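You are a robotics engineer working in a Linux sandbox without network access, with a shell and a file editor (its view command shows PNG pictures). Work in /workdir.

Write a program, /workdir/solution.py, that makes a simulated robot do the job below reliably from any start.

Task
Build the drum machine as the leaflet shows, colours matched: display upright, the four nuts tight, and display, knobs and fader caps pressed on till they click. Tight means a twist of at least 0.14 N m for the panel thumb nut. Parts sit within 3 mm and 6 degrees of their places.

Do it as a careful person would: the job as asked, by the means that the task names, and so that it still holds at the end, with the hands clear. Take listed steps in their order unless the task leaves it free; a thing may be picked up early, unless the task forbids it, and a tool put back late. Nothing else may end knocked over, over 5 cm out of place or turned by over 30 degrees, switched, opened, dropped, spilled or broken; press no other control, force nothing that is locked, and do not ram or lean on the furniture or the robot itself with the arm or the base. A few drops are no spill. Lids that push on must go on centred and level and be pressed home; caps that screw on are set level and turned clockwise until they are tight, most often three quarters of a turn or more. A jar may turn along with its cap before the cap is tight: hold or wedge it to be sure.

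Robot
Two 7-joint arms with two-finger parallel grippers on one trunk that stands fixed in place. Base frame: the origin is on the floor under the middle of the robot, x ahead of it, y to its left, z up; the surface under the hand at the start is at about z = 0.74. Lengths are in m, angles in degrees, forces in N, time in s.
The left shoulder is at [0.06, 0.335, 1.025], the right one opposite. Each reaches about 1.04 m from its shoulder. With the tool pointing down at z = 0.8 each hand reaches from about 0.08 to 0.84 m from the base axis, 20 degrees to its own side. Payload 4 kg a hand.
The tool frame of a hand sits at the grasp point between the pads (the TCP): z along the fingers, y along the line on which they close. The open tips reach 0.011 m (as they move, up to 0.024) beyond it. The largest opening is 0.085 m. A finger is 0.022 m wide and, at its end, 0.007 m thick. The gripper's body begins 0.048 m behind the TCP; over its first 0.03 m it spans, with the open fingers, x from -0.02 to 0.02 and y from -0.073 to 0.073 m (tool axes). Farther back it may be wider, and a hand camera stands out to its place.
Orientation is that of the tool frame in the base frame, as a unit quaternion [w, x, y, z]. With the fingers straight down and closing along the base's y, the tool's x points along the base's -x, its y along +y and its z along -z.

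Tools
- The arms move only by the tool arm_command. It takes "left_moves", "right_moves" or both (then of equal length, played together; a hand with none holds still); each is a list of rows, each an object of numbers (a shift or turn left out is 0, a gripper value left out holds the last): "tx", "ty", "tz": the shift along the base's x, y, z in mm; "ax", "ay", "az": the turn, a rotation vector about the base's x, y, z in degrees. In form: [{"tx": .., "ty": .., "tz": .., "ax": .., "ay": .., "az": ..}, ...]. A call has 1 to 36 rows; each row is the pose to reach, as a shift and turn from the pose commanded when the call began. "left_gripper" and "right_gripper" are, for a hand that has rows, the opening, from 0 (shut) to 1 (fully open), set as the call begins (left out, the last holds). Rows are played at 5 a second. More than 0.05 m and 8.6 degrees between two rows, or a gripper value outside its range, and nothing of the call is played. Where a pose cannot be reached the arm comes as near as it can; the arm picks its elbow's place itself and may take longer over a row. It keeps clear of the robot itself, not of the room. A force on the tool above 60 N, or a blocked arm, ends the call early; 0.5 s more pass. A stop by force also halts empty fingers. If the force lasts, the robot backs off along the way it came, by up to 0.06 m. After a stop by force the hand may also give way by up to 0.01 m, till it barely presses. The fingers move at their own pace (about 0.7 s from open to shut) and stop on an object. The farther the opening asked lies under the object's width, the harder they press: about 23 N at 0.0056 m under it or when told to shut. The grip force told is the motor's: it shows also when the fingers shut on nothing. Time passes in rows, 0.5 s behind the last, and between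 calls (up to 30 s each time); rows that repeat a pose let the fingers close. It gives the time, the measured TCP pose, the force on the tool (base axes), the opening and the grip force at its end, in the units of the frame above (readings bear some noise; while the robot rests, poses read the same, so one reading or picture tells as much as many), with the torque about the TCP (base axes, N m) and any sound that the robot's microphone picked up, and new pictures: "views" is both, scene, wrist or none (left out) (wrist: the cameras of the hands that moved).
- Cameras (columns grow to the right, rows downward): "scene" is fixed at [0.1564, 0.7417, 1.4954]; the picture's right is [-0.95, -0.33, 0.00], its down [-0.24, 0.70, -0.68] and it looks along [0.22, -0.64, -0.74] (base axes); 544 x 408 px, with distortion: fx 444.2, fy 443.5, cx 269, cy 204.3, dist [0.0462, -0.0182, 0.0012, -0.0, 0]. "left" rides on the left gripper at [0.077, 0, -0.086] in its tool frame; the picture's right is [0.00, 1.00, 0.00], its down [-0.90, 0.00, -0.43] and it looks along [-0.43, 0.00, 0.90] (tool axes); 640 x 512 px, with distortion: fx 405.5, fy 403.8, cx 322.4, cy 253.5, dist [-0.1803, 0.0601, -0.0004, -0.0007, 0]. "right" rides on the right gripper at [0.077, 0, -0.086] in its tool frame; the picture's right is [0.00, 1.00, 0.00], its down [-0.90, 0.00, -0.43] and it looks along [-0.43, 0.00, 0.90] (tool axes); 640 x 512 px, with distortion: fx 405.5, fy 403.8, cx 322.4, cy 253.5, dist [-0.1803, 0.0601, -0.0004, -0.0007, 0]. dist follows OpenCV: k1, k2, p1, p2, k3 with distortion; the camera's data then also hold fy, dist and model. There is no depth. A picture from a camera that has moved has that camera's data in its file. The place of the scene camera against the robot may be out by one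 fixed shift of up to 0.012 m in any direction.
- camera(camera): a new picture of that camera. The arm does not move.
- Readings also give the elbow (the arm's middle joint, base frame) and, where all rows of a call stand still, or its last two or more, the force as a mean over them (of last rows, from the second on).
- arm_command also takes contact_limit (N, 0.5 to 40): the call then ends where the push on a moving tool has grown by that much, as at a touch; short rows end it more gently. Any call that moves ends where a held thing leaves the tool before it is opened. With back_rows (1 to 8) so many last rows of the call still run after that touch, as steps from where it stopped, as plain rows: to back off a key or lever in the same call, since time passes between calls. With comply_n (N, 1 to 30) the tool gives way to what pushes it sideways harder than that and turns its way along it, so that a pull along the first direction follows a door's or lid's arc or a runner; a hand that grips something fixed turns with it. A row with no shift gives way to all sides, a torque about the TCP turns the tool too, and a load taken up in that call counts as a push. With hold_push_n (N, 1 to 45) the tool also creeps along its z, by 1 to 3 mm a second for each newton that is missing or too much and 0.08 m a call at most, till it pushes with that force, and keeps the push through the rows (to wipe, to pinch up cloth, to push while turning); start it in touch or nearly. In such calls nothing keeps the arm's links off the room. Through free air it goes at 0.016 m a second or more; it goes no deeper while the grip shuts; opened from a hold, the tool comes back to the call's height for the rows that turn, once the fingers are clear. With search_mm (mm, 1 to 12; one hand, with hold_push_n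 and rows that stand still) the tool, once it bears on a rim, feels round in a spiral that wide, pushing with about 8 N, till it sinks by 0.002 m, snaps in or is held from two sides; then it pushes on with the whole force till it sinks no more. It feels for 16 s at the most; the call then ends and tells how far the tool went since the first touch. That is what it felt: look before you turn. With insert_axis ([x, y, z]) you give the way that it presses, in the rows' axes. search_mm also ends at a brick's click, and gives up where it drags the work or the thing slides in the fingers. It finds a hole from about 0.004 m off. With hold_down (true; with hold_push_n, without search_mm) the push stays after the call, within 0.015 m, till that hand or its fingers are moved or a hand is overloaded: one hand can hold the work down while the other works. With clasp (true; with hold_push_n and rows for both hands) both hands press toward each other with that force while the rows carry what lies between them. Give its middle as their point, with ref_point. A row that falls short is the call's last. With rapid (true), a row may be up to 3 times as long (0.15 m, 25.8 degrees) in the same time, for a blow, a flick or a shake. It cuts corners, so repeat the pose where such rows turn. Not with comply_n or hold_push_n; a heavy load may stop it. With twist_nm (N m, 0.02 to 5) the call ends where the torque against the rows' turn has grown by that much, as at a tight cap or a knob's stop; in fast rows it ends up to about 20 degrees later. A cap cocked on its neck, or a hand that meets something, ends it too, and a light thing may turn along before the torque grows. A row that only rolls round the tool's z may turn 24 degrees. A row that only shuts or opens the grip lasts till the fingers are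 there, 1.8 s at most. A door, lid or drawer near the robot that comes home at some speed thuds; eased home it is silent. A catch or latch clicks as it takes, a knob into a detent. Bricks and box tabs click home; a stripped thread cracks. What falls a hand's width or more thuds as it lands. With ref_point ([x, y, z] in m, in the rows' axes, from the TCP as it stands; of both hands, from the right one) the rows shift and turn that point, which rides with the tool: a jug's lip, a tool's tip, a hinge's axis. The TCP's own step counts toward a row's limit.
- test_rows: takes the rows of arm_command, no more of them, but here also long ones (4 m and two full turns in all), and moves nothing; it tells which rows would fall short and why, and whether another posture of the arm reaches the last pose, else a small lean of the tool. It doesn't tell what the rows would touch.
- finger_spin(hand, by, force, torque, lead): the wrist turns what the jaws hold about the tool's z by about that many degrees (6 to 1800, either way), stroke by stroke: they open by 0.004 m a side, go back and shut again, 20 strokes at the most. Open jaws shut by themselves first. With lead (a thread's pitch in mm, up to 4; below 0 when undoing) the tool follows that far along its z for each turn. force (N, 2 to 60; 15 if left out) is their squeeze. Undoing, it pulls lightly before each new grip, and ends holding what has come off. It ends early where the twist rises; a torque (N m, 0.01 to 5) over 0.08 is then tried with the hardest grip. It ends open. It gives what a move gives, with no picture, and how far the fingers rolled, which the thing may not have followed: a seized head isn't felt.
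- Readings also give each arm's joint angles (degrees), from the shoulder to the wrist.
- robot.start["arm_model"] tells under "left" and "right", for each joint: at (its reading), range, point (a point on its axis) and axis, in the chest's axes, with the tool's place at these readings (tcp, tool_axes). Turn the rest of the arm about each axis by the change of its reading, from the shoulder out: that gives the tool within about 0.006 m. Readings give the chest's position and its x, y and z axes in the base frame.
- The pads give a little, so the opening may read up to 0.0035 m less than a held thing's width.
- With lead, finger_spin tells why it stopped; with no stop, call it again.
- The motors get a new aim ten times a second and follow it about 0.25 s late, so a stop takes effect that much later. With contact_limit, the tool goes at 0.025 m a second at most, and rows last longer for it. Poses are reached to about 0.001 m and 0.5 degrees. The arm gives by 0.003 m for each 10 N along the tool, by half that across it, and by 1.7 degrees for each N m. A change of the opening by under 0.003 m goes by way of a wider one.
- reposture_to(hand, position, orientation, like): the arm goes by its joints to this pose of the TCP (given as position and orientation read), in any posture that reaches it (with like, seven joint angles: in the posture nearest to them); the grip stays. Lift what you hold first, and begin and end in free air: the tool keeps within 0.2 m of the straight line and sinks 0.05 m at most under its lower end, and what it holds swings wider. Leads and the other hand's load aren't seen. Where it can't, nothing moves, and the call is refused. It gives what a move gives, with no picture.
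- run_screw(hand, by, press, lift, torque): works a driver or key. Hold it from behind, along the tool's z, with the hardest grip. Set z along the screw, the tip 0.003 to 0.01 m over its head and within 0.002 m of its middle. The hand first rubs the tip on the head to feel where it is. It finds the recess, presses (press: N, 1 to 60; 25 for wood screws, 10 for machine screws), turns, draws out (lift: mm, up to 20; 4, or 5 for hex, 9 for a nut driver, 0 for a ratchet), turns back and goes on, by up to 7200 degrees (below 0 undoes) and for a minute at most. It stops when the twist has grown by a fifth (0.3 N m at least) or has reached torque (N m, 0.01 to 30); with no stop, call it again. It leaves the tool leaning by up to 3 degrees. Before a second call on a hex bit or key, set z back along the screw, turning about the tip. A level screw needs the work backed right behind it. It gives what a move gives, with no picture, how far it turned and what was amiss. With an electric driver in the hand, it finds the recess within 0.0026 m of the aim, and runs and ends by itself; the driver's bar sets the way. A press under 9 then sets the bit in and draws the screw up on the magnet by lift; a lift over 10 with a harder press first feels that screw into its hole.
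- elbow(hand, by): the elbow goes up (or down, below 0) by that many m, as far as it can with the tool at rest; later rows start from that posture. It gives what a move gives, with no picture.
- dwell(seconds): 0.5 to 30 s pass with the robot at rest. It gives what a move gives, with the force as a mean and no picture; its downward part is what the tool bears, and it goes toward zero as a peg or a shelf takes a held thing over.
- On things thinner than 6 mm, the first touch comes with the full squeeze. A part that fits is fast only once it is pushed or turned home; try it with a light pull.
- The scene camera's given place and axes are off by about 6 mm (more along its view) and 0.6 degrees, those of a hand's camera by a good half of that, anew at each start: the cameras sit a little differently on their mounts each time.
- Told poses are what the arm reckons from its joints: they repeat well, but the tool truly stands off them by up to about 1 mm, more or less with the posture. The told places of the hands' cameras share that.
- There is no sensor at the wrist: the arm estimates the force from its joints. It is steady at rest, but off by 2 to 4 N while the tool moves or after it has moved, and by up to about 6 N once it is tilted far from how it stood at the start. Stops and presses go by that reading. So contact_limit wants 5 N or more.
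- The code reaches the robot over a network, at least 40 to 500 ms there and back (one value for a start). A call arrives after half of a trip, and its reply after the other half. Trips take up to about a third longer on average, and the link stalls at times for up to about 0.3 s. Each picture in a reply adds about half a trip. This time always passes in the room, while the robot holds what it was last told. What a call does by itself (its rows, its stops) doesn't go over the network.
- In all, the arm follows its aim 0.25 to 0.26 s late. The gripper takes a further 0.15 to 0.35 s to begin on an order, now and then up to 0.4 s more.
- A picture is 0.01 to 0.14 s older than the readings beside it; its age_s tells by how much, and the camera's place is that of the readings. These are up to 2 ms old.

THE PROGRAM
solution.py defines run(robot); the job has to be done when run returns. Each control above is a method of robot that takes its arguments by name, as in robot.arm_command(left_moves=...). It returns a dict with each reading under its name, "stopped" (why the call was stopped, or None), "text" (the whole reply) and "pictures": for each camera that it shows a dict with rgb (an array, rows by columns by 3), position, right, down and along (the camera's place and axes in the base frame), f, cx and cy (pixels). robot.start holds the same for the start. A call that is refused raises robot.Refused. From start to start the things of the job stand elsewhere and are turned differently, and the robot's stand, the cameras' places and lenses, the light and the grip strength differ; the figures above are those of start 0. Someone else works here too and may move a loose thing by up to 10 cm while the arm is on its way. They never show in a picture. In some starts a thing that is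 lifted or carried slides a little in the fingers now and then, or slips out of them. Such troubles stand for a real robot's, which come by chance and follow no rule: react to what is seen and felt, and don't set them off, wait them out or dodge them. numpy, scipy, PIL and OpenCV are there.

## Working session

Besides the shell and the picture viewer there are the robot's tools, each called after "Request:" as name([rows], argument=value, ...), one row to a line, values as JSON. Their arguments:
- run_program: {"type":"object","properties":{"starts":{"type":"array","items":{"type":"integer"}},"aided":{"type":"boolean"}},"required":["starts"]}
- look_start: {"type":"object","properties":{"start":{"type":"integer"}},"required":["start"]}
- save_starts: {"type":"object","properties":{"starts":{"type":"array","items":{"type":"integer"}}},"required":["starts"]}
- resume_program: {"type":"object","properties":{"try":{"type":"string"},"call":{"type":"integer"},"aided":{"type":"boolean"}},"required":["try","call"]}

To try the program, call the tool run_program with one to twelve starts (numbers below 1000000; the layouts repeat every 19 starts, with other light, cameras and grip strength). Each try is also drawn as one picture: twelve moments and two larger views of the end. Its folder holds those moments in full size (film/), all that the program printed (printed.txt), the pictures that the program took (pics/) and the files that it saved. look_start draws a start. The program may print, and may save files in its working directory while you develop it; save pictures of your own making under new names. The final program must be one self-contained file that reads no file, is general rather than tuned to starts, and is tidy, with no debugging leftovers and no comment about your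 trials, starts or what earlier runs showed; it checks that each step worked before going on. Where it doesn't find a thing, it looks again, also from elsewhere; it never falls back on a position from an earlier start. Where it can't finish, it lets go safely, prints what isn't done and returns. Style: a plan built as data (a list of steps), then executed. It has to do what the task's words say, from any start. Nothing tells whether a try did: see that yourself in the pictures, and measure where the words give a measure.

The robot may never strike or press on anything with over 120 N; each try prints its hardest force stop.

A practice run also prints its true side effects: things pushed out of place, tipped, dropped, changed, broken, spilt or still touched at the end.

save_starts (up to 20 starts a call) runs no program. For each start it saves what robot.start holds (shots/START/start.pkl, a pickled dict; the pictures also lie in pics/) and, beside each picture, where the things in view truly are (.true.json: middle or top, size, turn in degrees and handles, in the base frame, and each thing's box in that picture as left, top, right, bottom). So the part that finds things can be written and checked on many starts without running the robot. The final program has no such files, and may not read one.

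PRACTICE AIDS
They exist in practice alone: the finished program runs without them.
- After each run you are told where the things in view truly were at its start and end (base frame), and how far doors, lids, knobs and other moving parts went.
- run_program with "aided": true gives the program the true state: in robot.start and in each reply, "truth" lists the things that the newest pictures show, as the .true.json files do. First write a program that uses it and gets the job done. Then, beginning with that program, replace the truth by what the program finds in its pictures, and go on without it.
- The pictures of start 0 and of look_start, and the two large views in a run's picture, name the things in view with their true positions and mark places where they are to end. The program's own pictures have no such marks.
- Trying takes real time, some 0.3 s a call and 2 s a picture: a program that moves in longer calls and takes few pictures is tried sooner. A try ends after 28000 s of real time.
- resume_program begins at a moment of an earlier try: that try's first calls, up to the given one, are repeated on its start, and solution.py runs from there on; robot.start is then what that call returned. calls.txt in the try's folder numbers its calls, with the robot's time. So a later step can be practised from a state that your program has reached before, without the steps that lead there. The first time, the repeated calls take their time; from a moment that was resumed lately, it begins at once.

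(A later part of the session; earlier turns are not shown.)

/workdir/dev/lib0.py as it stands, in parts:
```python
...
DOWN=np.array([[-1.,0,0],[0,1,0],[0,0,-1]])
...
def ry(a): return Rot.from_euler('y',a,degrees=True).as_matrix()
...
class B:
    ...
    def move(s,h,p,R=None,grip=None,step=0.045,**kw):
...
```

Request:
run_program(starts=[0])

```text
start 0: the program ran to its end; ended at 93 s after 55 calls; force stops 0; side effects: none; picture: runs/004_start0/film.png
truly, at the start (base frame, m): drum machine case middle [0.53, 0.04, 0.769], turned -90.0 degrees; drum circuit board middle [0.55, 0.33, 0.776], turned -90.0 degrees; red drum pad middle [0.305, 0.448, 0.757], turned 159.0 degrees; orange drum pad middle [0.427, 0.221, 0.759], turned -16.0 degrees; yellow drum pad middle [0.431, 0.428, 0.759], turned 123.0 degrees; red drum pad middle [0.396, 0.153, 0.759], turned -38.0 degrees; orange drum pad middle [0.358, 0.288, 0.759], turned 57.0 degrees; yellow drum pad middle [0.303, 0.034, 0.756], turned -179.0 degrees; drum machine panel middle [0.547, -0.25, 0.777], turned -90.0 degrees; tempo display middle [0.322, 0.084, 0.758], turned -174.0 degrees; panel thumb nut middle [0.41, 0.053, 0.755], turned -147.0 degrees; panel thumb nut middle [0.657, 0.084, 0.749], turned -89.0 degrees; panel thumb nut middle [0.416, -0.091, 0.755], turned -123.0 degrees; panel thumb nut middle [0.281, -0.159, 0.746], turned 68.0 degrees; red encoder knob middle [0.343, -0.055, 0.758], turned 15.0 degrees; yellow encoder knob middle [0.395, -0.158, 0.758], turned 6.0 degrees
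truly, at the end (base frame, m): drum machine case middle [0.53, 0.04, 0.769], turned -90.0 degrees; drum circuit board middle [0.55, 0.33, 0.776], turned -90.0 degrees; red drum pad middle [0.305, 0.448, 0.757], turned 159.0 degrees; yellow drum pad middle [0.431, 0.428, 0.759], turned 123.0 degrees; orange drum pad middle [0.358, 0.288, 0.759], turned 57.0 degrees; drum machine panel middle [0.547, -0.25, 0.777], turned -90.0 degrees; panel thumb nut middle [0.657, 0.084, 0.749], turned -89.0 degrees; panel thumb nut middle [0.416, -0.091, 0.755], turned -123.0 degrees; panel thumb nut middle [0.281, -0.159, 0.746], turned 68.0 degrees; red encoder knob middle [0.343, -0.055, 0.758], turned 15.0 degrees; yellow encoder knob middle [0.395, -0.158, 0.758], turned 6.0 degrees; green encoder knob middle [0.291, -0.074, 0.749], turned -78.0 degrees; blue encoder knob middle [0.361, -0.096, 0.758], turned -17.0 degrees; fader cap middle [0.43, -0.175, 0.756], turned 176.0 degrees; fader cap middle [0.368, -0.353, 0.756], turned 81.0 degrees; purple modular lead middle [0.6, 0.573, 0.743]
ne [-36.2, 61.9, -84.8, 123.3, 94.6, 69.6, 89.1]
move left [0.6036 0.33   0.8502] got [0.6035 0.3289 0.851 ] ang 0.17 None [-40.0, 67.2, -83.6, 98.2, 80.9, 72.6, 121.8]
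move left [0.5717 0.04   0.9262] got [0.5709 0.0401 0.9254] ang 0.49 None [6.9, 68.6, -80.1, 48.0, 59.1, 103.3, 123.7]
move left [0.4455 0.04   0.9085] got [0.4464 0.0408 0.9091] ang 0.67 None [10.5, 41.3, -65.6, 118.3, 86.2, 67.5, 57.7]
move left [0.5148 0.0663 0.9288] got [0.5147 0.0657 0.9286] ang 0.15 None [-13.6, 74.0, -105.5, 93.7, 78.5, 90.1, 156.3]
move left [0.5148 0.0137 0.9288] got [0.5154 0.0143 0.9285] ang 0.66 None [13.4, 62.5, -77.9, 68.9, 69.5, 101.0, 41.6]
move left [0.4649 0.15   0.8485] got [0.4645 0.1495 0.848 ] ang 0.34 None [-15.2, 63.5, -86.3, 125.3, 94.4, 80.4, 68.1]
move left [0.4319 0.221  0.8375] got [0.4316 0.2206 0.8383] ang 0.31 None [-26.4, 63.2, -88.9, 136.5, 95.9, 78.6, 66.8]
move left [0.3279 0.0738 0.8358] got [0.3281 0.0737 0.8363] ang 0.3 None [-12.7, 68.2, -94.7, 135.1, 90.0, 69.3, 113.1]
move left [0.3621 0.084  0.8174] got [0.3625 0.0841 0.8169] ang 0.26 None [-6.0, 66.5, -84.2, 114.1, 70.5, 75.5, 75.6]
move left [0.6922 0.084  0.8278] got [0.6916 0.0837 0.8267] ang 0.34 None [5.0, 78.0, -78.8, 40.2, 73.6, 92.2, 135.9]
move left [0.5  0.35 1.05] got [0.5    0.3503 1.0512] ang 0.43 None [-44.7, 51.6, -98.9, 82.1, 52.6, 101.6, 135.3]
move right [ 0.5887 -0.25    0.9262] got [ 0.5888 -0.2503  0.9264] ang 0.1 None [-16.8, 57.5, -63.5, 63.3, 43.3, 92.7, 143.6]
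move right [ 0.4625 -0.25    0.9085] got [ 0.4618 -0.2507  0.9084] ang 0.17 None [-26.8, 21.2, -57.2, 138.0, 99.7, 31.1, 65.6]
move right [ 0.5318 -0.2763  0.9288] got [ 0.5326 -0.2768  0.9297] ang 0.55 None [-39.2, 81.8, -116.8, 98.6, 77.4, 99.6, 175.9]
move right [ 0.5318 -0.2237  0.9288] got [ 0.5311 -0.2219  0.9272] ang 0.56 None [-17.9, 60.9, -88.0, 91.7, 71.6, 97.9, 47.9]
move right [ 0.3559 -0.0798  0.8358] got [ 0.3563 -0.0802  0.8364] ang 0.3 None [-14.8, 77.6, -101.3, 131.4, 90.1, 79.7, 120.8]
move right [ 0.4651 -0.18    0.8174] got [ 0.4655 -0.18    0.8172] ang 0.32 None [-21.7, 76.4, -92.1, 105.6, 76.4, 88.5, 95.8]
move right [ 0.4309 -0.1698  0.8358] got [ 0.4305 -0.1698  0.8363] ang 0.55 None [-34.0, 83.5, -104.2, 125.8, 87.4, 80.3, 146.5]
move right [ 0.434  -0.1876  0.8358] got [ 0.4341 -0.1875  0.8356] ang 0.47 None [-11.3, 68.8, -88.6, 119.1, 82.9, 95.1, 33.3]
move right [ 0.46 -0.45  1.08] got [ 0.4601 -0.451   1.0804] ang 0.54 None [-55.3, 60.3, -117.5, 81.9, 60.7, 117.5, 138.8]
```

```bash
cd /workdir; cat > dev/mont.py <<'E'
import sys,cv2,numpy as np,glob
# usage: mont.py dir cols scale names...
d,cols,sc=sys.argv[1],int(sys.argv[2]),float(sys.argv[3])
ims=[]
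for n in sys.argv[4:]:
    crop=None
    if '@' in n: n,c=n.split('@'); crop=list(map(int,c.split(',')))
    im=cv2.imread(f'{d}/{n}.png')
    if crop: im=im[crop[1]:crop[3],crop[0]:crop[2]]
    im=cv2.resize(im,None,fx=sc,fy=sc,interpolation=cv2.INTER_CUBIC if sc>1 else cv2.INTER_AREA)
    cv2.putText(im,n.split('/')[-1],(3,14),0,0.5,(0,255,255),1)
    ims.append(im)
H=max(i.shape[0] for i in ims);W=max(i.shape[1] for i in ims)
ims=[np.pad(i,((0,H-i.shape[0]),(0,W-i.shape[1]),(0,0))) for i in ims]
while len(ims)%cols: ims.append(np.zeros_like(ims[0]))
cv2.imwrite('/workdir/view/a.png',np.vstack([np.hstack(ims[i:i+cols]) for i in range(0,len(ims),cols)]))
E
python3 dev/mont.py runs/004_start0 3 1 board0@0,0,640,400 board1@0,0,640,400 board2@0,0,640,400 boardlow0@0,0,640,400 boardlow1@0,0,640,400 boardlow2@0,0,640,400 case0@0,0,640,400 case1@0,0,640,400 post@0,0,640,400
```

```text
(no output)
```

View /workdir/view/a.png

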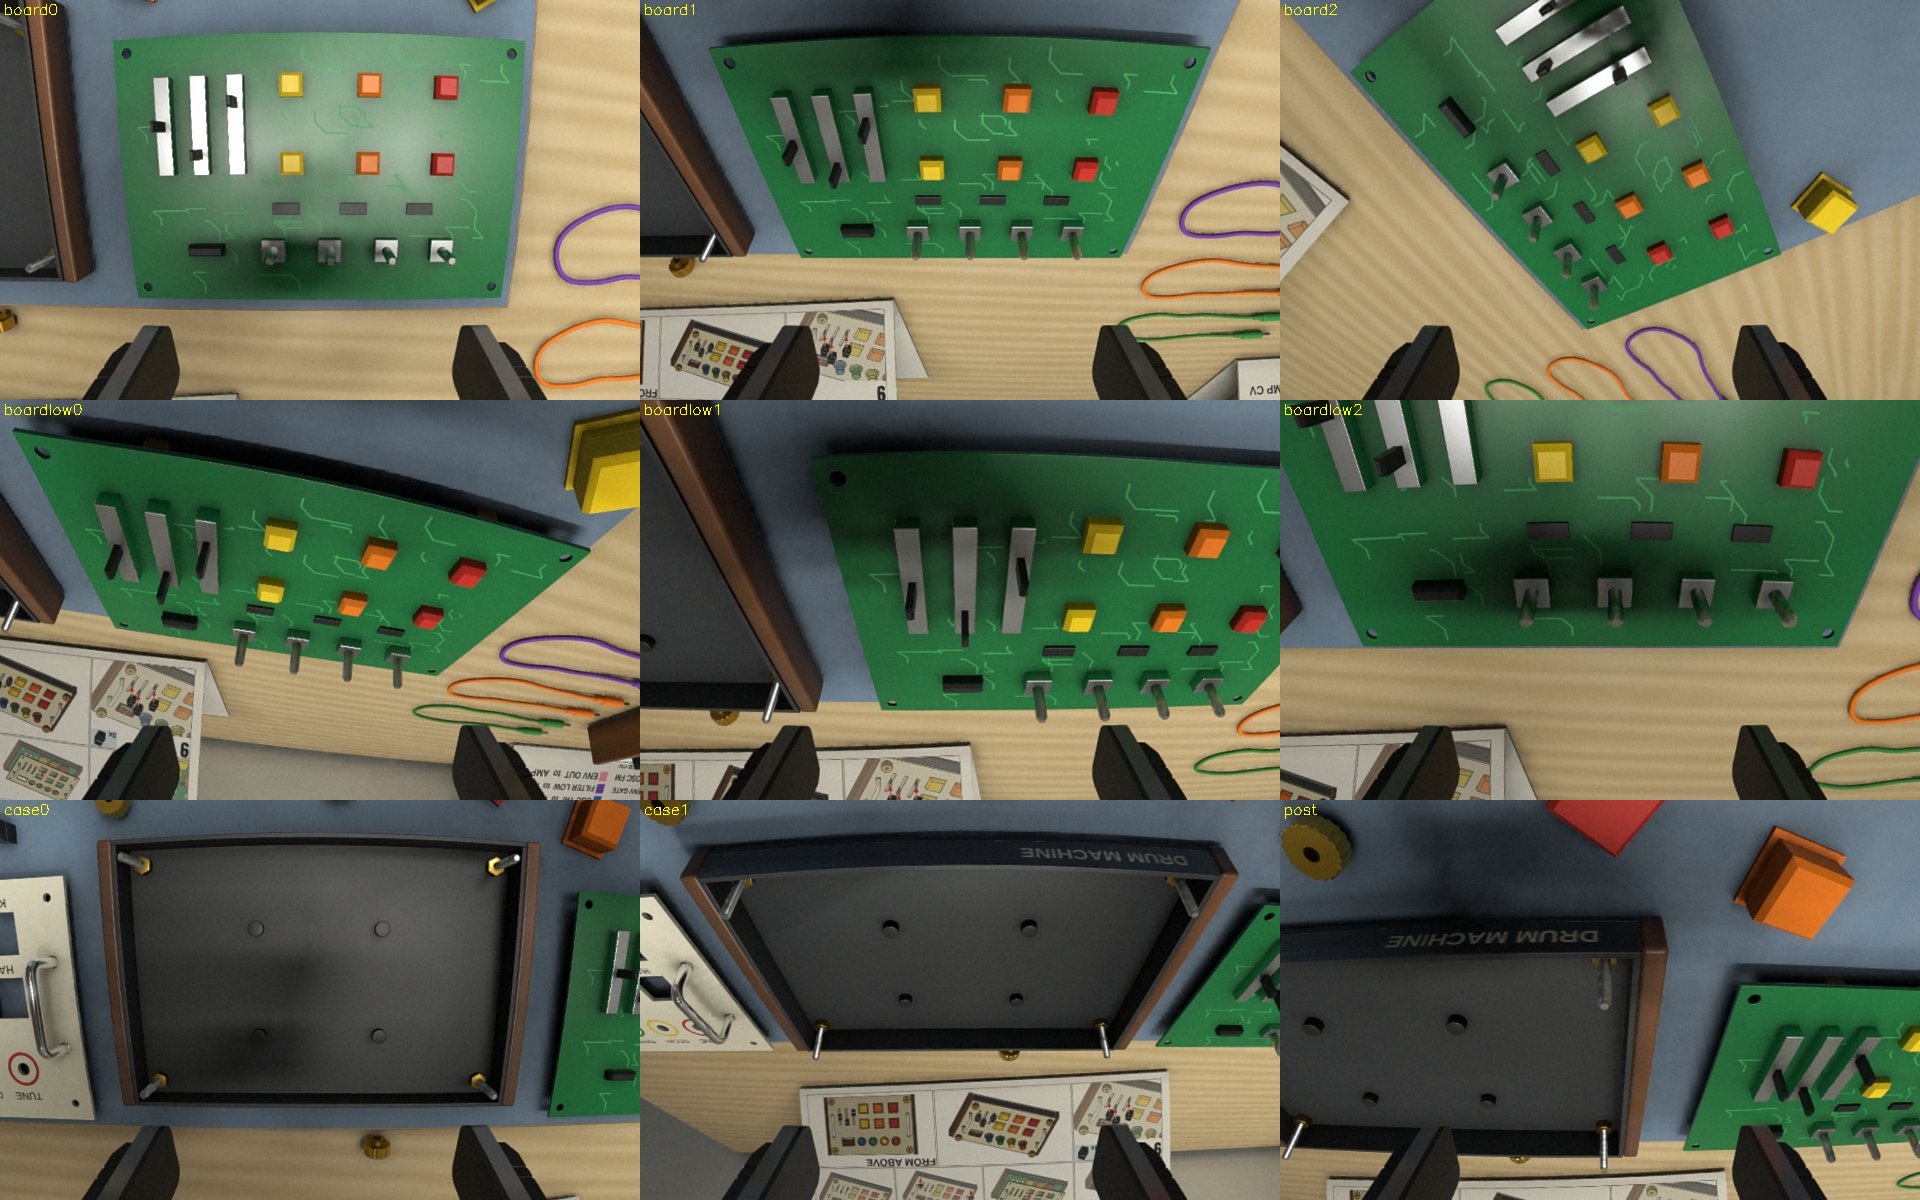

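```bash
cd /workdir; python3 dev/mont.py runs/004_start0 3 3 pad@220,80,420,260 disp@220,80,420,260 disp2@220,80,420,260 nutside@220,80,420,260 knobs@220,80,420,260 fader@220,80,420,260 fader2@220,80,420,260 fader3@220,80,420,260; cp view/a.png view/b.png;  python3 dev/mont.py runs/004_start0 2 1.2 panel0@0,0,640,400 panel1@0,0,640,400 panel2@0,0,640,400 knobs@0,0,640,400
```

```text
(no output)
```

View /workdir/view/b.png

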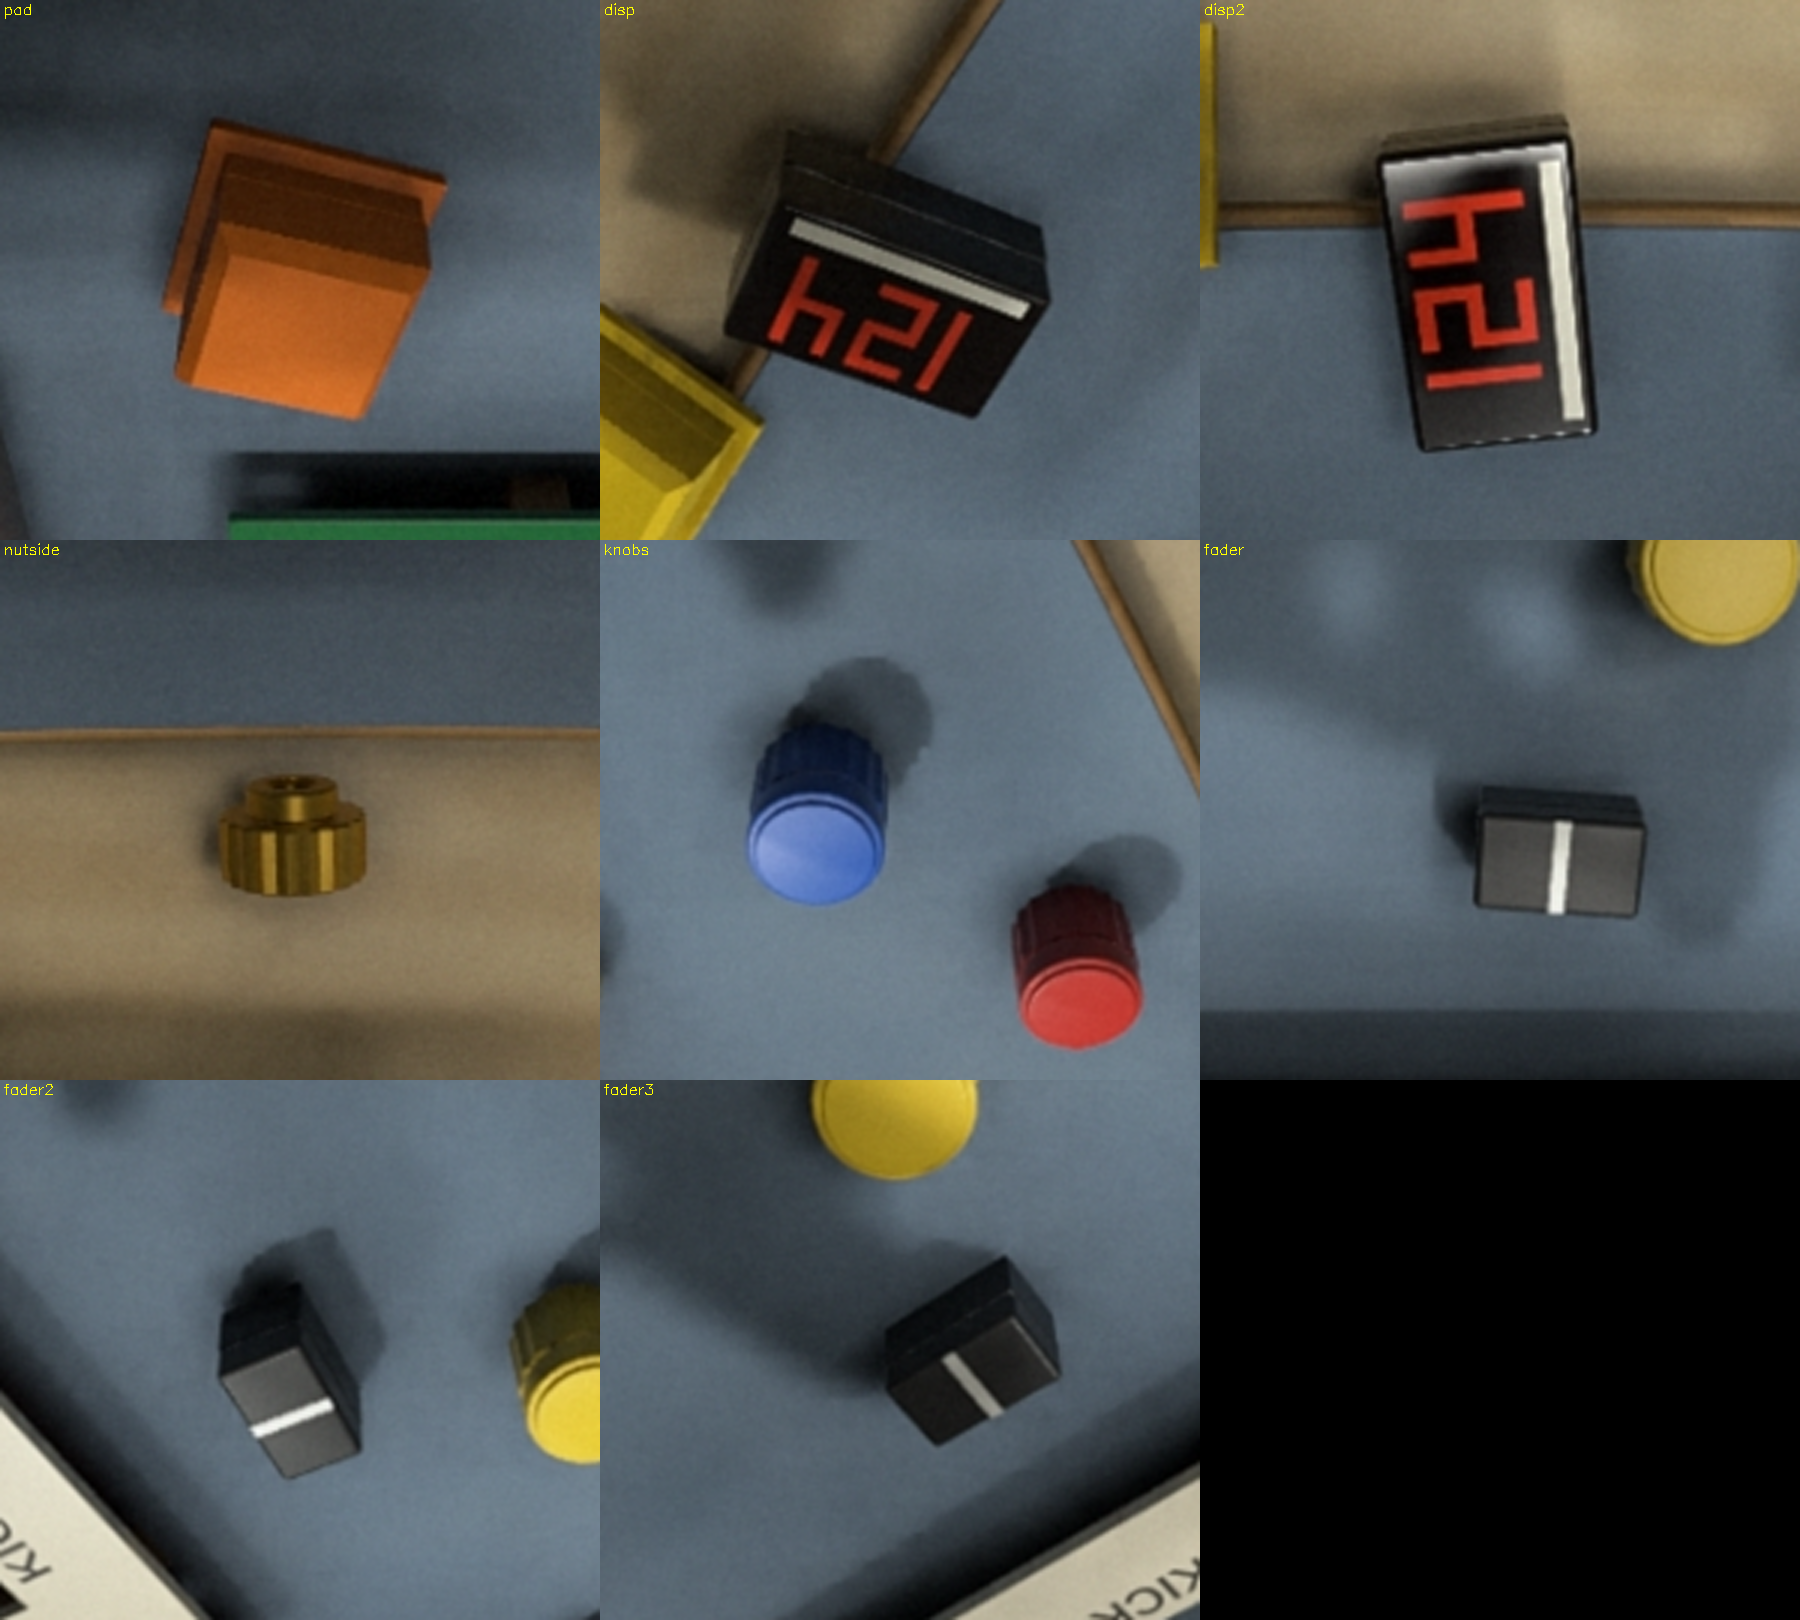

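View /workdir/view/a.png

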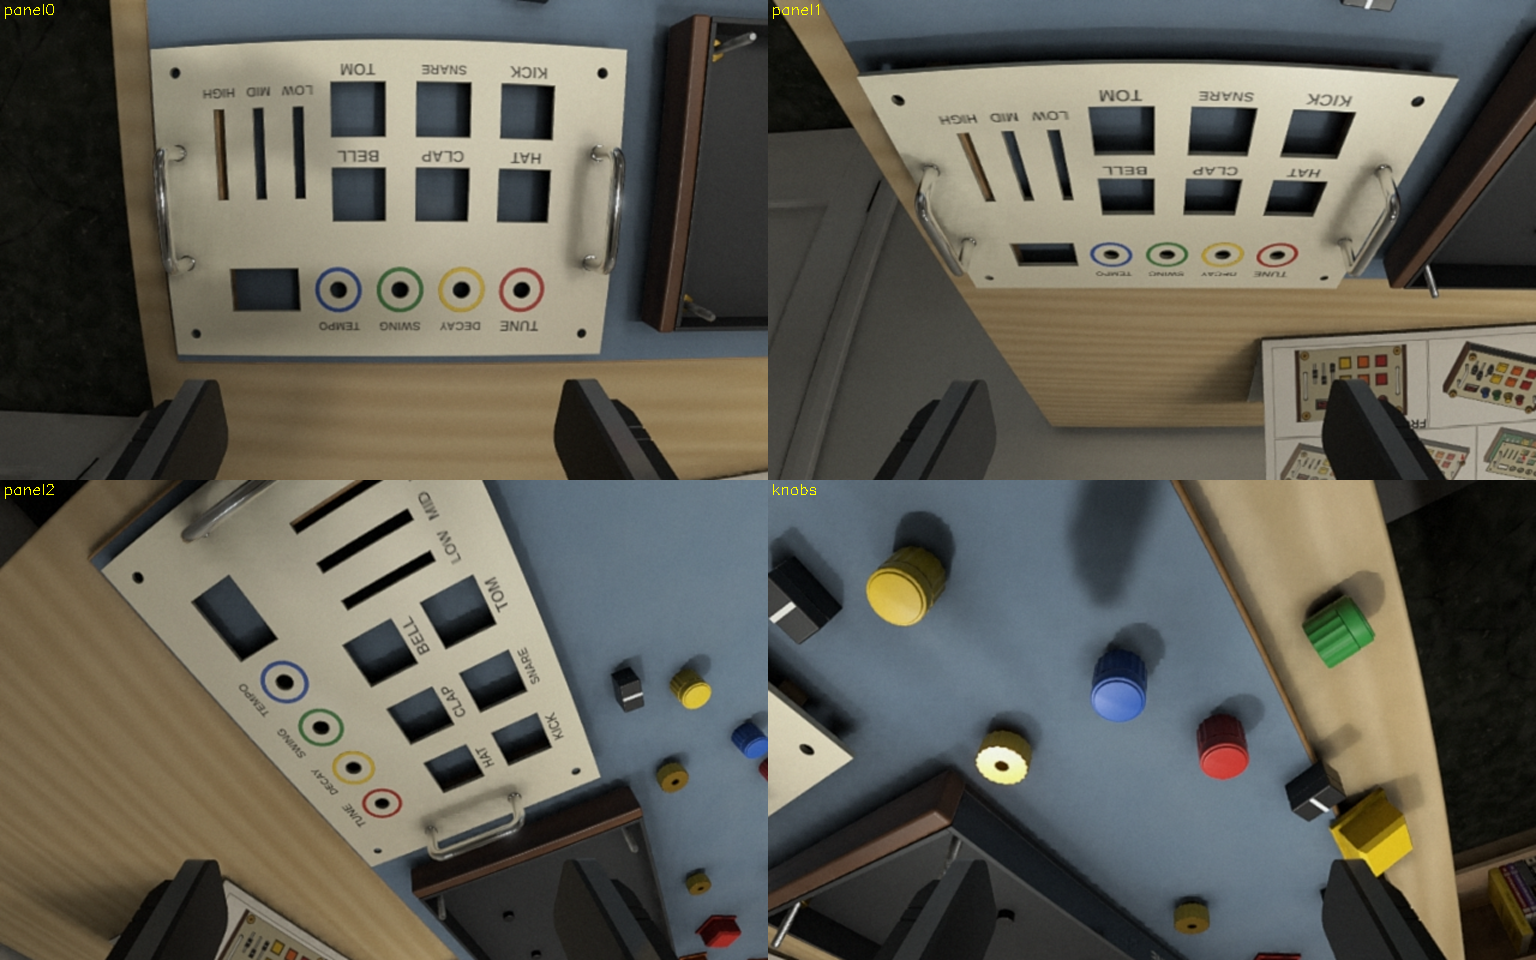

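```bash
cd /workdir
cat > dev/geo.py <<'E'
import numpy as np, cv2, pickle
from scipy.spatial.transform import Rotation as Rot
def rz(a): return Rot.from_euler('z',a,degrees=True).as_matrix()
def load(path): return pickle.load(open(path,'rb'))
def proj(p,X):
    R=np.array([p['right'],p['down'],p['along']]); c=(X-p['position'])@R.T
    x=c[...,0]/c[...,2]; y=c[...,1]/c[...,2]; k1,k2,p1,p2,k3=p['dist']; r=x*x+y*y
    g=1+k1*r+k2*r*r
    return np.stack([p['f']*(x*g+2*p1*x*y+p2*(r+2*x*x))+p['cx'],p['fy']*(y*g+p1*(r+2*y*y)+2*p2*x*y)+p['cy']],-1)
def rect(p,c,yaw,w,h,s):
    xs=(np.arange(int(w*s))+.5)/s-w/2; ys=h/2-(np.arange(int(h*s))+.5)/s
    X,Y=np.meshgrid(xs,ys); P=np.stack([X,Y,0*X],-1)/1000@rz(yaw).T+c
    uv=proj(p,P).astype(np.float32)
    im=cv2.remap(p['rgb'],uv[...,0],uv[...,1],cv2.INTER_CUBIC)[:,:,::-1].copy()
    for x in range(-200,201,10):
        u=int((x+w/2)*s); cv2.line(im,(u,0),(u,8),(0,0,255),1); 
        if x%20==0: cv2.putText(im,str(x),(u-12,20),0,0.4,(0,0,255),1)
        v=int((h/2-x)*s); cv2.line(im,(0,v),(8,v),(0,0,255),1); cv2.putText(im,str(x),(10,v+4),0,0.4,(0,0,255),1)
    return im
E
python3 - <<'E'
import sys; sys.path.insert(0,'dev')
from geo import *
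d='runs/004_start0/'
a=rect(load(d+'board0.pkl'),np.array([.55,.33,.7626]),-90,280,190,3)
b=rect(load(d+'panel0.pkl'),np.array([.547,-.25,.764]),-90,280,190,3)
c=rect(load(d+'case0.pkl'),np.array([.53,.04,.757]),-90,280,190,3)
e=rect(load(d+'case0.pkl'),np.array([.53,.04,.771]),-90,280,190,3)
cv2.imwrite('view/a.png',np.vstack([np.hstack([a,b]),np.hstack([c,e])]))
E
```

```text
(no output)
```

View /workdir/view/a.png

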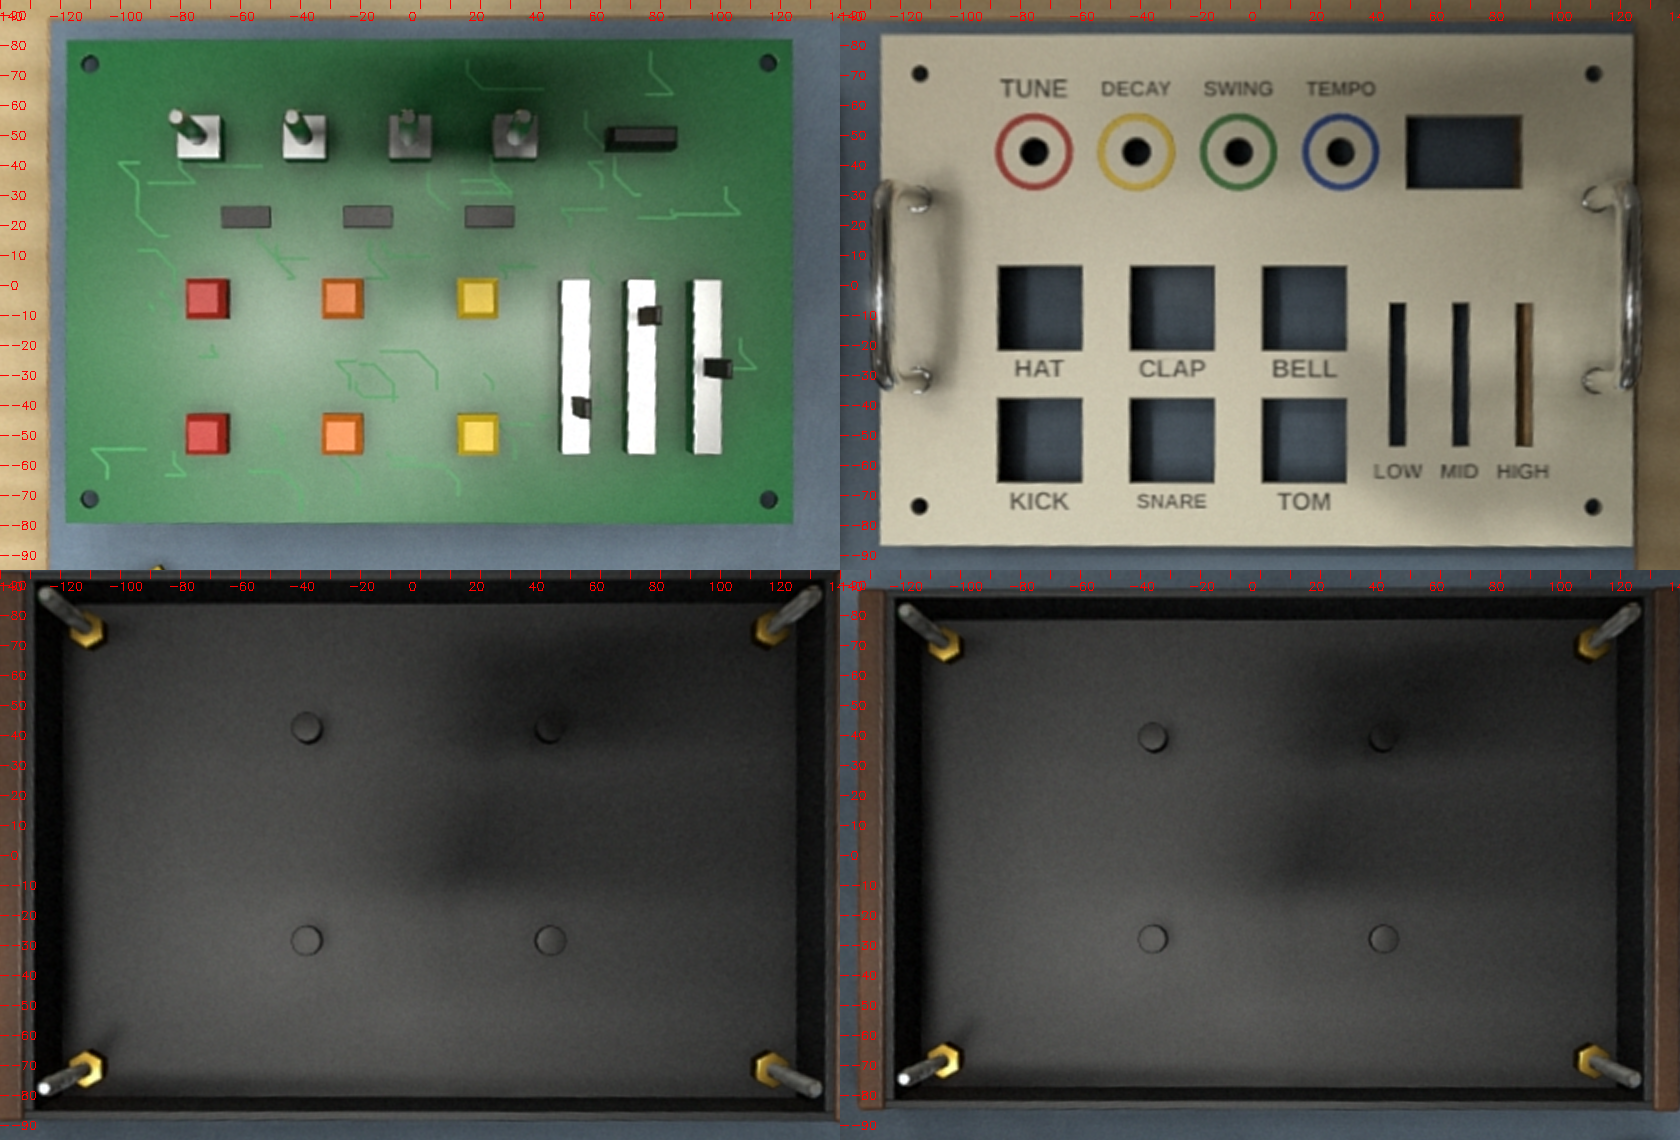

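```bash
cd /workdir; cat dev/lib0.py > solution.py; cat >> solution.py <<'E'
import time
def run(robot):
    b=B(robot)
    t0=time.time()
    def snap(h,name):
        r=b.r.camera(camera=h); p=r['pictures'][h]
        cv2.imwrite(name+'.png',p['rgb'][:,:,::-1]); pickle.dump(dict(p,hand=h,read={k:v for k,v in b.last.items() if k not in('pictures','truth')}),open(name+'.pkl','wb'))
    def go(h,p,R,grip=None):
        b.move(h,p,R,grip=grip); b.last=robot.dwell(seconds=0.5)
    b.move('right',[0.46,-0.35,1.08])
    for i,yaw in enumerate((0,60,120,180)):
        go('left',[0.55,0.33,0.90],rz(yaw)@DOWN); snap('left',f'cl{i}')
    go('left',[0.55,0.33,0.90],rz(90)@DOWN)
    for i,(p,R) in enumerate((([0.50,0.38,0.92],rz(90)@DOWN),([0.55,0.33,0.88],rz(90)@ry(-25)@DOWN),([0.55,0.33,0.88],rz(0)@ry(-25)@DOWN),([0.60,0.33,0.90],rz(0)@ry(15)@DOWN),([0.55,0.33,0.83],DOWN))):
        go('left',p,R); snap('left',f'cl{i+4}')
    # convergence
    tgt=np.array([0.52,0.30,0.86])
    for k in range(5): b.move('left',tgt,DOWN)
    for i,yaw in enumerate((0,-60,-120,-180)):
        go('right',[0.547,-0.25,0.90],rz(yaw)@DOWN); snap('right',f'cr{i}')
    go('right',[0.55,-0.25,0.90],rz(-90)@DOWN)
    for i,(p,R) in enumerate((([0.50,-0.3,0.92],rz(-90)@DOWN),([0.55,-0.25,0.88],rz(-90)@ry(-25)@DOWN),([0.55,-0.25,0.88],rz(0)@ry(-25)@DOWN),([0.60,-0.25,0.90],rz(0)@ry(15)@DOWN),([0.55,-0.25,0.83],DOWN))):
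        go('right',p,R); snap('right',f'cr{i+4}')
    # fingers against the panel
    for i,g in enumerate((1,0.7,0.45,0.3,0.2,0.1,0.0)):
        go('right',[0.66,-0.30,0.87],DOWN,grip=g); b.last=robot.dwell(seconds=0.6); snap('right',f'fr{i}'); print(g,b.last['right_grip_width'])
    go('right',[0.5,-0.3,1.0],rz(-90)@DOWN,grip=1)
    # the left gripper as the right camera sees it
    R=rz(90)@ry(-55)@DOWN
    go('right',[0.5,-0.3,1.0],DOWN); b.last=robot.reposture_to(hand='right',position=[0.45,-0.10,0.93],orientation=list(Rot.from_matrix(R).as_quat()[[3,0,1,2]]))
    print(b.last['text'])
    go('left',[0.45,0.14,0.90],DOWN,grip=1); snap('right','g0')
    go('left',[0.45,0.14,0.90],DOWN,grip=0.25);b.last=robot.dwell(seconds=0.6); snap('right','g1')
    go('left',[0.45,0.14,0.90],rz(90)@DOWN,grip=1);b.last=robot.dwell(seconds=0.6); snap('right','g2')
    go('left',[0.45,0.14,0.90],rz(90)@DOWN,grip=0.25);b.last=robot.dwell(seconds=0.6); snap('right','g3')
    go('left',[0.45,0.06,0.90],rz(90)@DOWN,grip=0.25); snap('right','g4')
    go('left',[0.45,0.06,0.90],rz(90)@DOWN,grip=0.5);b.last=robot.dwell(seconds=0.6); snap('right','g5')
    print('real',time.time()-t0)
E
```

```text
(no output)
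```

Request:
run_program(starts=[0])

```text
start 0: the program ran to its end; ended at 160 s after 119 calls; force stops 0; side effects: none; picture: runs/005_start0/film.png
truly, at the start (base frame, m): drum machine case middle [0.53, 0.04, 0.769], turned -90.0 degrees; drum circuit board middle [0.55, 0.33, 0.776], turned -90.0 degrees; red drum pad middle [0.305, 0.448, 0.757], turned 159.0 degrees; orange drum pad middle [0.427, 0.221, 0.759], turned -16.0 degrees; yellow drum pad middle [0.431, 0.428, 0.759], turned 123.0 degrees; red drum pad middle [0.396, 0.153, 0.759], turned -38.0 degrees; orange drum pad middle [0.358, 0.288, 0.759], turned 57.0 degrees; yellow drum pad middle [0.303, 0.034, 0.756], turned -179.0 degrees; drum machine panel middle [0.547, -0.25, 0.777], turned -90.0 degrees; tempo display middle [0.322, 0.084, 0.758], turned -174.0 degrees; panel thumb nut middle [0.41, 0.053, 0.755], turned -147.0 degrees; panel thumb nut middle [0.657, 0.084, 0.749], turned -89.0 degrees; panel thumb nut middle [0.416, -0.091, 0.755], turned -123.0 degrees; panel thumb nut middle [0.281, -0.159, 0.746], turned 68.0 degrees; red encoder knob middle [0.343, -0.055, 0.758], turned 15.0 degrees; yellow encoder knob middle [0.395, -0.158, 0.758], turned 6.0 degrees
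truly, at the end (base frame, m): drum machine case middle [0.53, 0.04, 0.769], turned -90.0 degrees; drum circuit board middle [0.55, 0.33, 0.776], turned -90.0 degrees; red drum pad middle [0.305, 0.448, 0.757], turned 159.0 degrees; orange drum pad middle [0.427, 0.221, 0.759], turned -16.0 degrees; yellow drum pad middle [0.431, 0.428, 0.759], turned 123.0 degrees; red drum pad middle [0.396, 0.153, 0.759], turned -38.0 degrees; orange drum pad middle [0.358, 0.288, 0.759], turned 57.0 degrees; yellow drum pad middle [0.303, 0.034, 0.756], turned -179.0 degrees; drum machine panel middle [0.547, -0.25, 0.777], turned -90.0 degrees; tempo display middle [0.322, 0.084, 0.758], turned -174.0 degrees; panel thumb nut middle [0.41, 0.053, 0.755], turned -147.0 degrees; panel thumb nut middle [0.657, 0.084, 0.749], turned -89.0 degrees; panel thumb nut middle [0.416, -0.091, 0.755], turned -123.0 degrees; panel thumb nut middle [0.281, -0.159, 0.746], turned 68.0 degrees; red encoder knob middle [0.343, -0.055, 0.758], turned 15.0 degrees; yellow encoder knob middle [0.395, -0.158, 0.758], turned 6.0 degrees
-57.5, 64.1, 47.9, 78.3, 149.6]
1 0.0853
move right [ 0.66 -0.3   0.87] got [ 0.6599 -0.3     0.8699] ang 0.23 None [-20.2, 60.1, -57.4, 64.4, 48.1, 78.0, 149.3]
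0.7 0.059
move right [ 0.66 -0.3   0.87] got [ 0.6606 -0.2995  0.87  ] ang 0.41 None [-19.8, 60.0, -57.1, 64.4, 48.3, 78.0, 149.0]
0.45 0.0382
move right [ 0.66 -0.3   0.87] got [ 0.6598 -0.3     0.8702] ang 0.23 None [-20.2, 60.0, -57.4, 64.4, 48.0, 78.0, 149.3]
0.3 0.0252
move right [ 0.66 -0.3   0.87] got [ 0.6598 -0.3     0.8703] ang 0.23 None [-20.2, 60.0, -57.4, 64.4, 48.0, 78.0, 149.3]
0.2 0.0173
move right [ 0.66 -0.3   0.87] got [ 0.6599 -0.2998  0.8702] ang 0.49 None [-19.6, 60.1, -57.0, 63.9, 48.2, 78.7, 149.2]
0.1 0.0083
move right [ 0.66 -0.3   0.87] got [ 0.6598 -0.3004  0.8698] ang 0.32 None [-20.0, 59.9, -57.1, 64.7, 48.3, 77.9, 149.0]
0.0 0.0
move right [ 0.5 -0.3  1. ] got [ 0.4998 -0.3001  1.0002] ang 0.49 None [-27.4, 27.3, -47.5, 89.2, 21.0, 72.5, 67.0]
move right [ 0.5 -0.3  1. ] got [ 0.5004 -0.3011  0.9996] ang 0.26 None [-37.7, 38.3, -72.1, 88.5, 36.6, 80.1, 142.7]
time: 134.2
left_position: [0.5201, 0.3003, 0.86]
left_orientation: [0.0, -0.003, 1.0, -0.001]
left_contact_force: [0.6, -0.2, 0.9]
left_ft_torque: [0.08, 0.26, 0.04]
left_grip_width: 0.0853
left_finger_force: 0.2
left_joint angles: [-27.1, 43.2, -50.0, 98.0, 38.4, 57.4, 142.7]
left_elbow: [0.3101, 0.466, 1.3348]
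right_position: [0.4499, -0.0996, 0.9304]
right_orientation: [-0.327, 0.628, -0.627, -0.325]
right_contact_force: [1.5, 0.9, -1.1]
right_ft_torque: [0.12, 0.39, 0.17]
right_grip_width: 0.085
right_finger_force: 0.1
right_joint angles: [-4.9, 33.0, -1.9, 116.2, -67.0, 61.2, -35.5]
right_elbow: [0.2882, -0.355, 1.378]
chest position: [-0.0, -0.0001, 1.0248]
chest axes: [[1.0, 0.0, 0.0], [0.0, 1.0, 0.0], [0.0, 0.0, 1.0]]
move left [0.45 0.14 0.9 ] got [0.4499 0.1405 0.8997] ang 0.32 None [-7.6, 36.6, -52.2, 100.6, 33.4, 59.5, 123.2]
move left [0.45 0.14 0.9 ] got [0.45   0.1397 0.8998] ang 0.36 None [-7.4, 36.8, -52.1, 100.2, 33.3, 60.0, 123.3]
move left [0.45 0.14 0.9 ] got [0.4499 0.14   0.9007] ang 0.48 None [6.3, 29.1, -28.2, 101.0, 16.6, 53.8, 48.3]
move left [0.45 0.14 0.9 ] got [0.4504 0.1399 0.8996] ang 0.56 None [5.9, 29.5, -28.5, 100.8, 16.4, 54.0, 49.3]
move left [0.45 0.06 0.9 ] got [0.4498 0.0601 0.9   ] ang 0.6 None [17.4, 33.9, -27.2, 92.6, 17.8, 58.2, 39.6]
move left [0.45 0.06 0.9 ] got [0.4504 0.0606 0.9001] ang 0.38 None [16.7, 33.6, -27.5, 93.2, 17.6, 57.3, 40.0]
real 91.87274885177612
```

```bash
cd /workdir; ls runs; cat runs/005_start0/printed.txt | cut -c1-170 | sed -n '11,17p;27,70p'; python3 dev/mont.py runs/005_start0 3 0.9 g0 g1 g2 g3 g4 g5 fr0 fr3 fr6
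```

```text
002_start1
003_start0
004_start0
005_start0
move left [0.55 0.33 0.83] got [0.5496 0.3293 0.8303] ang 0.53 None [-27.5, 48.6, -47.6, 93.2, 41.2, 57.7, 146.3]
move left [0.52 0.3  0.86] got [0.5202 0.2995 0.8601] ang 0.38 None [-26.9, 43.0, -50.0, 98.3, 38.6, 57.2, 142.5]
move left [0.52 0.3  0.86] got [0.5201 0.2995 0.8598] ang 0.26 None [-27.0, 43.1, -50.1, 98.2, 38.5, 57.3, 142.6]
move left [0.52 0.3  0.86] got [0.5197 0.3007 0.8602] ang 0.43 None [-27.2, 43.4, -50.2, 97.7, 38.2, 57.8, 143.1]
move left [0.52 0.3  0.86] got [0.5199 0.2997 0.8603] ang 0.36 None [-27.1, 43.2, -50.2, 98.1, 38.6, 57.4, 143.1]
move left [0.52 0.3  0.86] got [0.52   0.3001 0.86  ] ang 0.36 None [-27.1, 43.2, -50.0, 98.0, 38.4, 57.4, 142.7]
move right [ 0.547 -0.25   0.9  ] got [ 0.547  -0.2495  0.9002] ang 0.2 None [-24.7, 49.8, -64.6, 88.0, 46.4, 72.4, 133.4]
move right [ 0.66 -0.3   0.87] got [ 0.6598 -0.2995  0.87  ] ang 0.53 None [-20.2, 60.2, -57.5, 64.1, 47.9, 78.3, 149.6]
1 0.0853
move right [ 0.66 -0.3   0.87] got [ 0.6599 -0.3     0.8699] ang 0.23 None [-20.2, 60.1, -57.4, 64.4, 48.1, 78.0, 149.3]
0.7 0.059
move right [ 0.66 -0.3   0.87] got [ 0.6606 -0.2995  0.87  ] ang 0.41 None [-19.8, 60.0, -57.1, 64.4, 48.3, 78.0, 149.0]
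0.45 0.0382
move right [ 0.66 -0.3   0.87] got [ 0.6598 -0.3     0.8702] ang 0.23 None [-20.2, 60.0, -57.4, 64.4, 48.0, 78.0, 149.3]
0.3 0.0252
move right [ 0.66 -0.3   0.87] got [ 0.6598 -0.3     0.8703] ang 0.23 None [-20.2, 60.0, -57.4, 64.4, 48.0, 78.0, 149.3]
0.2 0.0173
move right [ 0.66 -0.3   0.87] got [ 0.6599 -0.2998  0.8702] ang 0.49 None [-19.6, 60.1, -57.0, 63.9, 48.2, 78.7, 149.2]
0.1 0.0083
move right [ 0.66 -0.3   0.87] got [ 0.6598 -0.3004  0.8698] ang 0.32 None [-20.0, 59.9, -57.1, 64.7, 48.3, 77.9, 149.0]
0.0 0.0
move right [ 0.5 -0.3  1. ] got [ 0.4998 -0.3001  1.0002] ang 0.49 None [-27.4, 27.3, -47.5, 89.2, 21.0, 72.5, 67.0]
move right [ 0.5 -0.3  1. ] got [ 0.5004 -0.3011  0.9996] ang 0.26 None [-37.7, 38.3, -72.1, 88.5, 36.6, 80.1, 142.7]
time: 134.2
left_position: [0.5201, 0.3003, 0.86]
left_orientation: [0.0, -0.003, 1.0, -0.001]
left_contact_force: [0.6, -0.2, 0.9]
left_ft_torque: [0.08, 0.26, 0.04]
left_grip_width: 0.0853
left_finger_force: 0.2
left_joint angles: [-27.1, 43.2, -50.0, 98.0, 38.4, 57.4, 142.7]
left_elbow: [0.3101, 0.466, 1.3348]
right_position: [0.4499, -0.0996, 0.9304]
right_orientation: [-0.327, 0.628, -0.627, -0.325]
right_contact_force: [1.5, 0.9, -1.1]
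right_ft_torque: [0.12, 0.39, 0.17]
right_grip_width: 0.085
right_finger_force: 0.1
right_joint angles: [-4.9, 33.0, -1.9, 116.2, -67.0, 61.2, -35.5]
right_elbow: [0.2882, -0.355, 1.378]
chest position: [-0.0, -0.0001, 1.0248]
chest axes: [[1.0, 0.0, 0.0], [0.0, 1.0, 0.0], [0.0, 0.0, 1.0]]
move left [0.45 0.14 0.9 ] got [0.4499 0.1405 0.8997] ang 0.32 None [-7.6, 36.6, -52.2, 100.6, 33.4, 59.5, 123.2]
move left [0.45 0.14 0.9 ] got [0.45   0.1397 0.8998] ang 0.36 None [-7.4, 36.8, -52.1, 100.2, 33.3, 60.0, 123.3]
move left [0.45 0.14 0.9 ] got [0.4499 0.14   0.9007] ang 0.48 None [6.3, 29.1, -28.2, 101.0, 16.6, 53.8, 48.3]
move left [0.45 0.14 0.9 ] got [0.4504 0.1399 0.8996] ang 0.56 None [5.9, 29.5, -28.5, 100.8, 16.4, 54.0, 49.3]
move left [0.45 0.06 0.9 ] got [0.4498 0.0601 0.9   ] ang 0.6 None [17.4, 33.9, -27.2, 92.6, 17.8, 58.2, 39.6]
move left [0.45 0.06 0.9 ] got [0.4504 0.0606 0.9001] ang 0.38 None [16.7, 33.6, -27.5, 93.2, 17.6, 57.3, 40.0]
real 91.87274885177612
```

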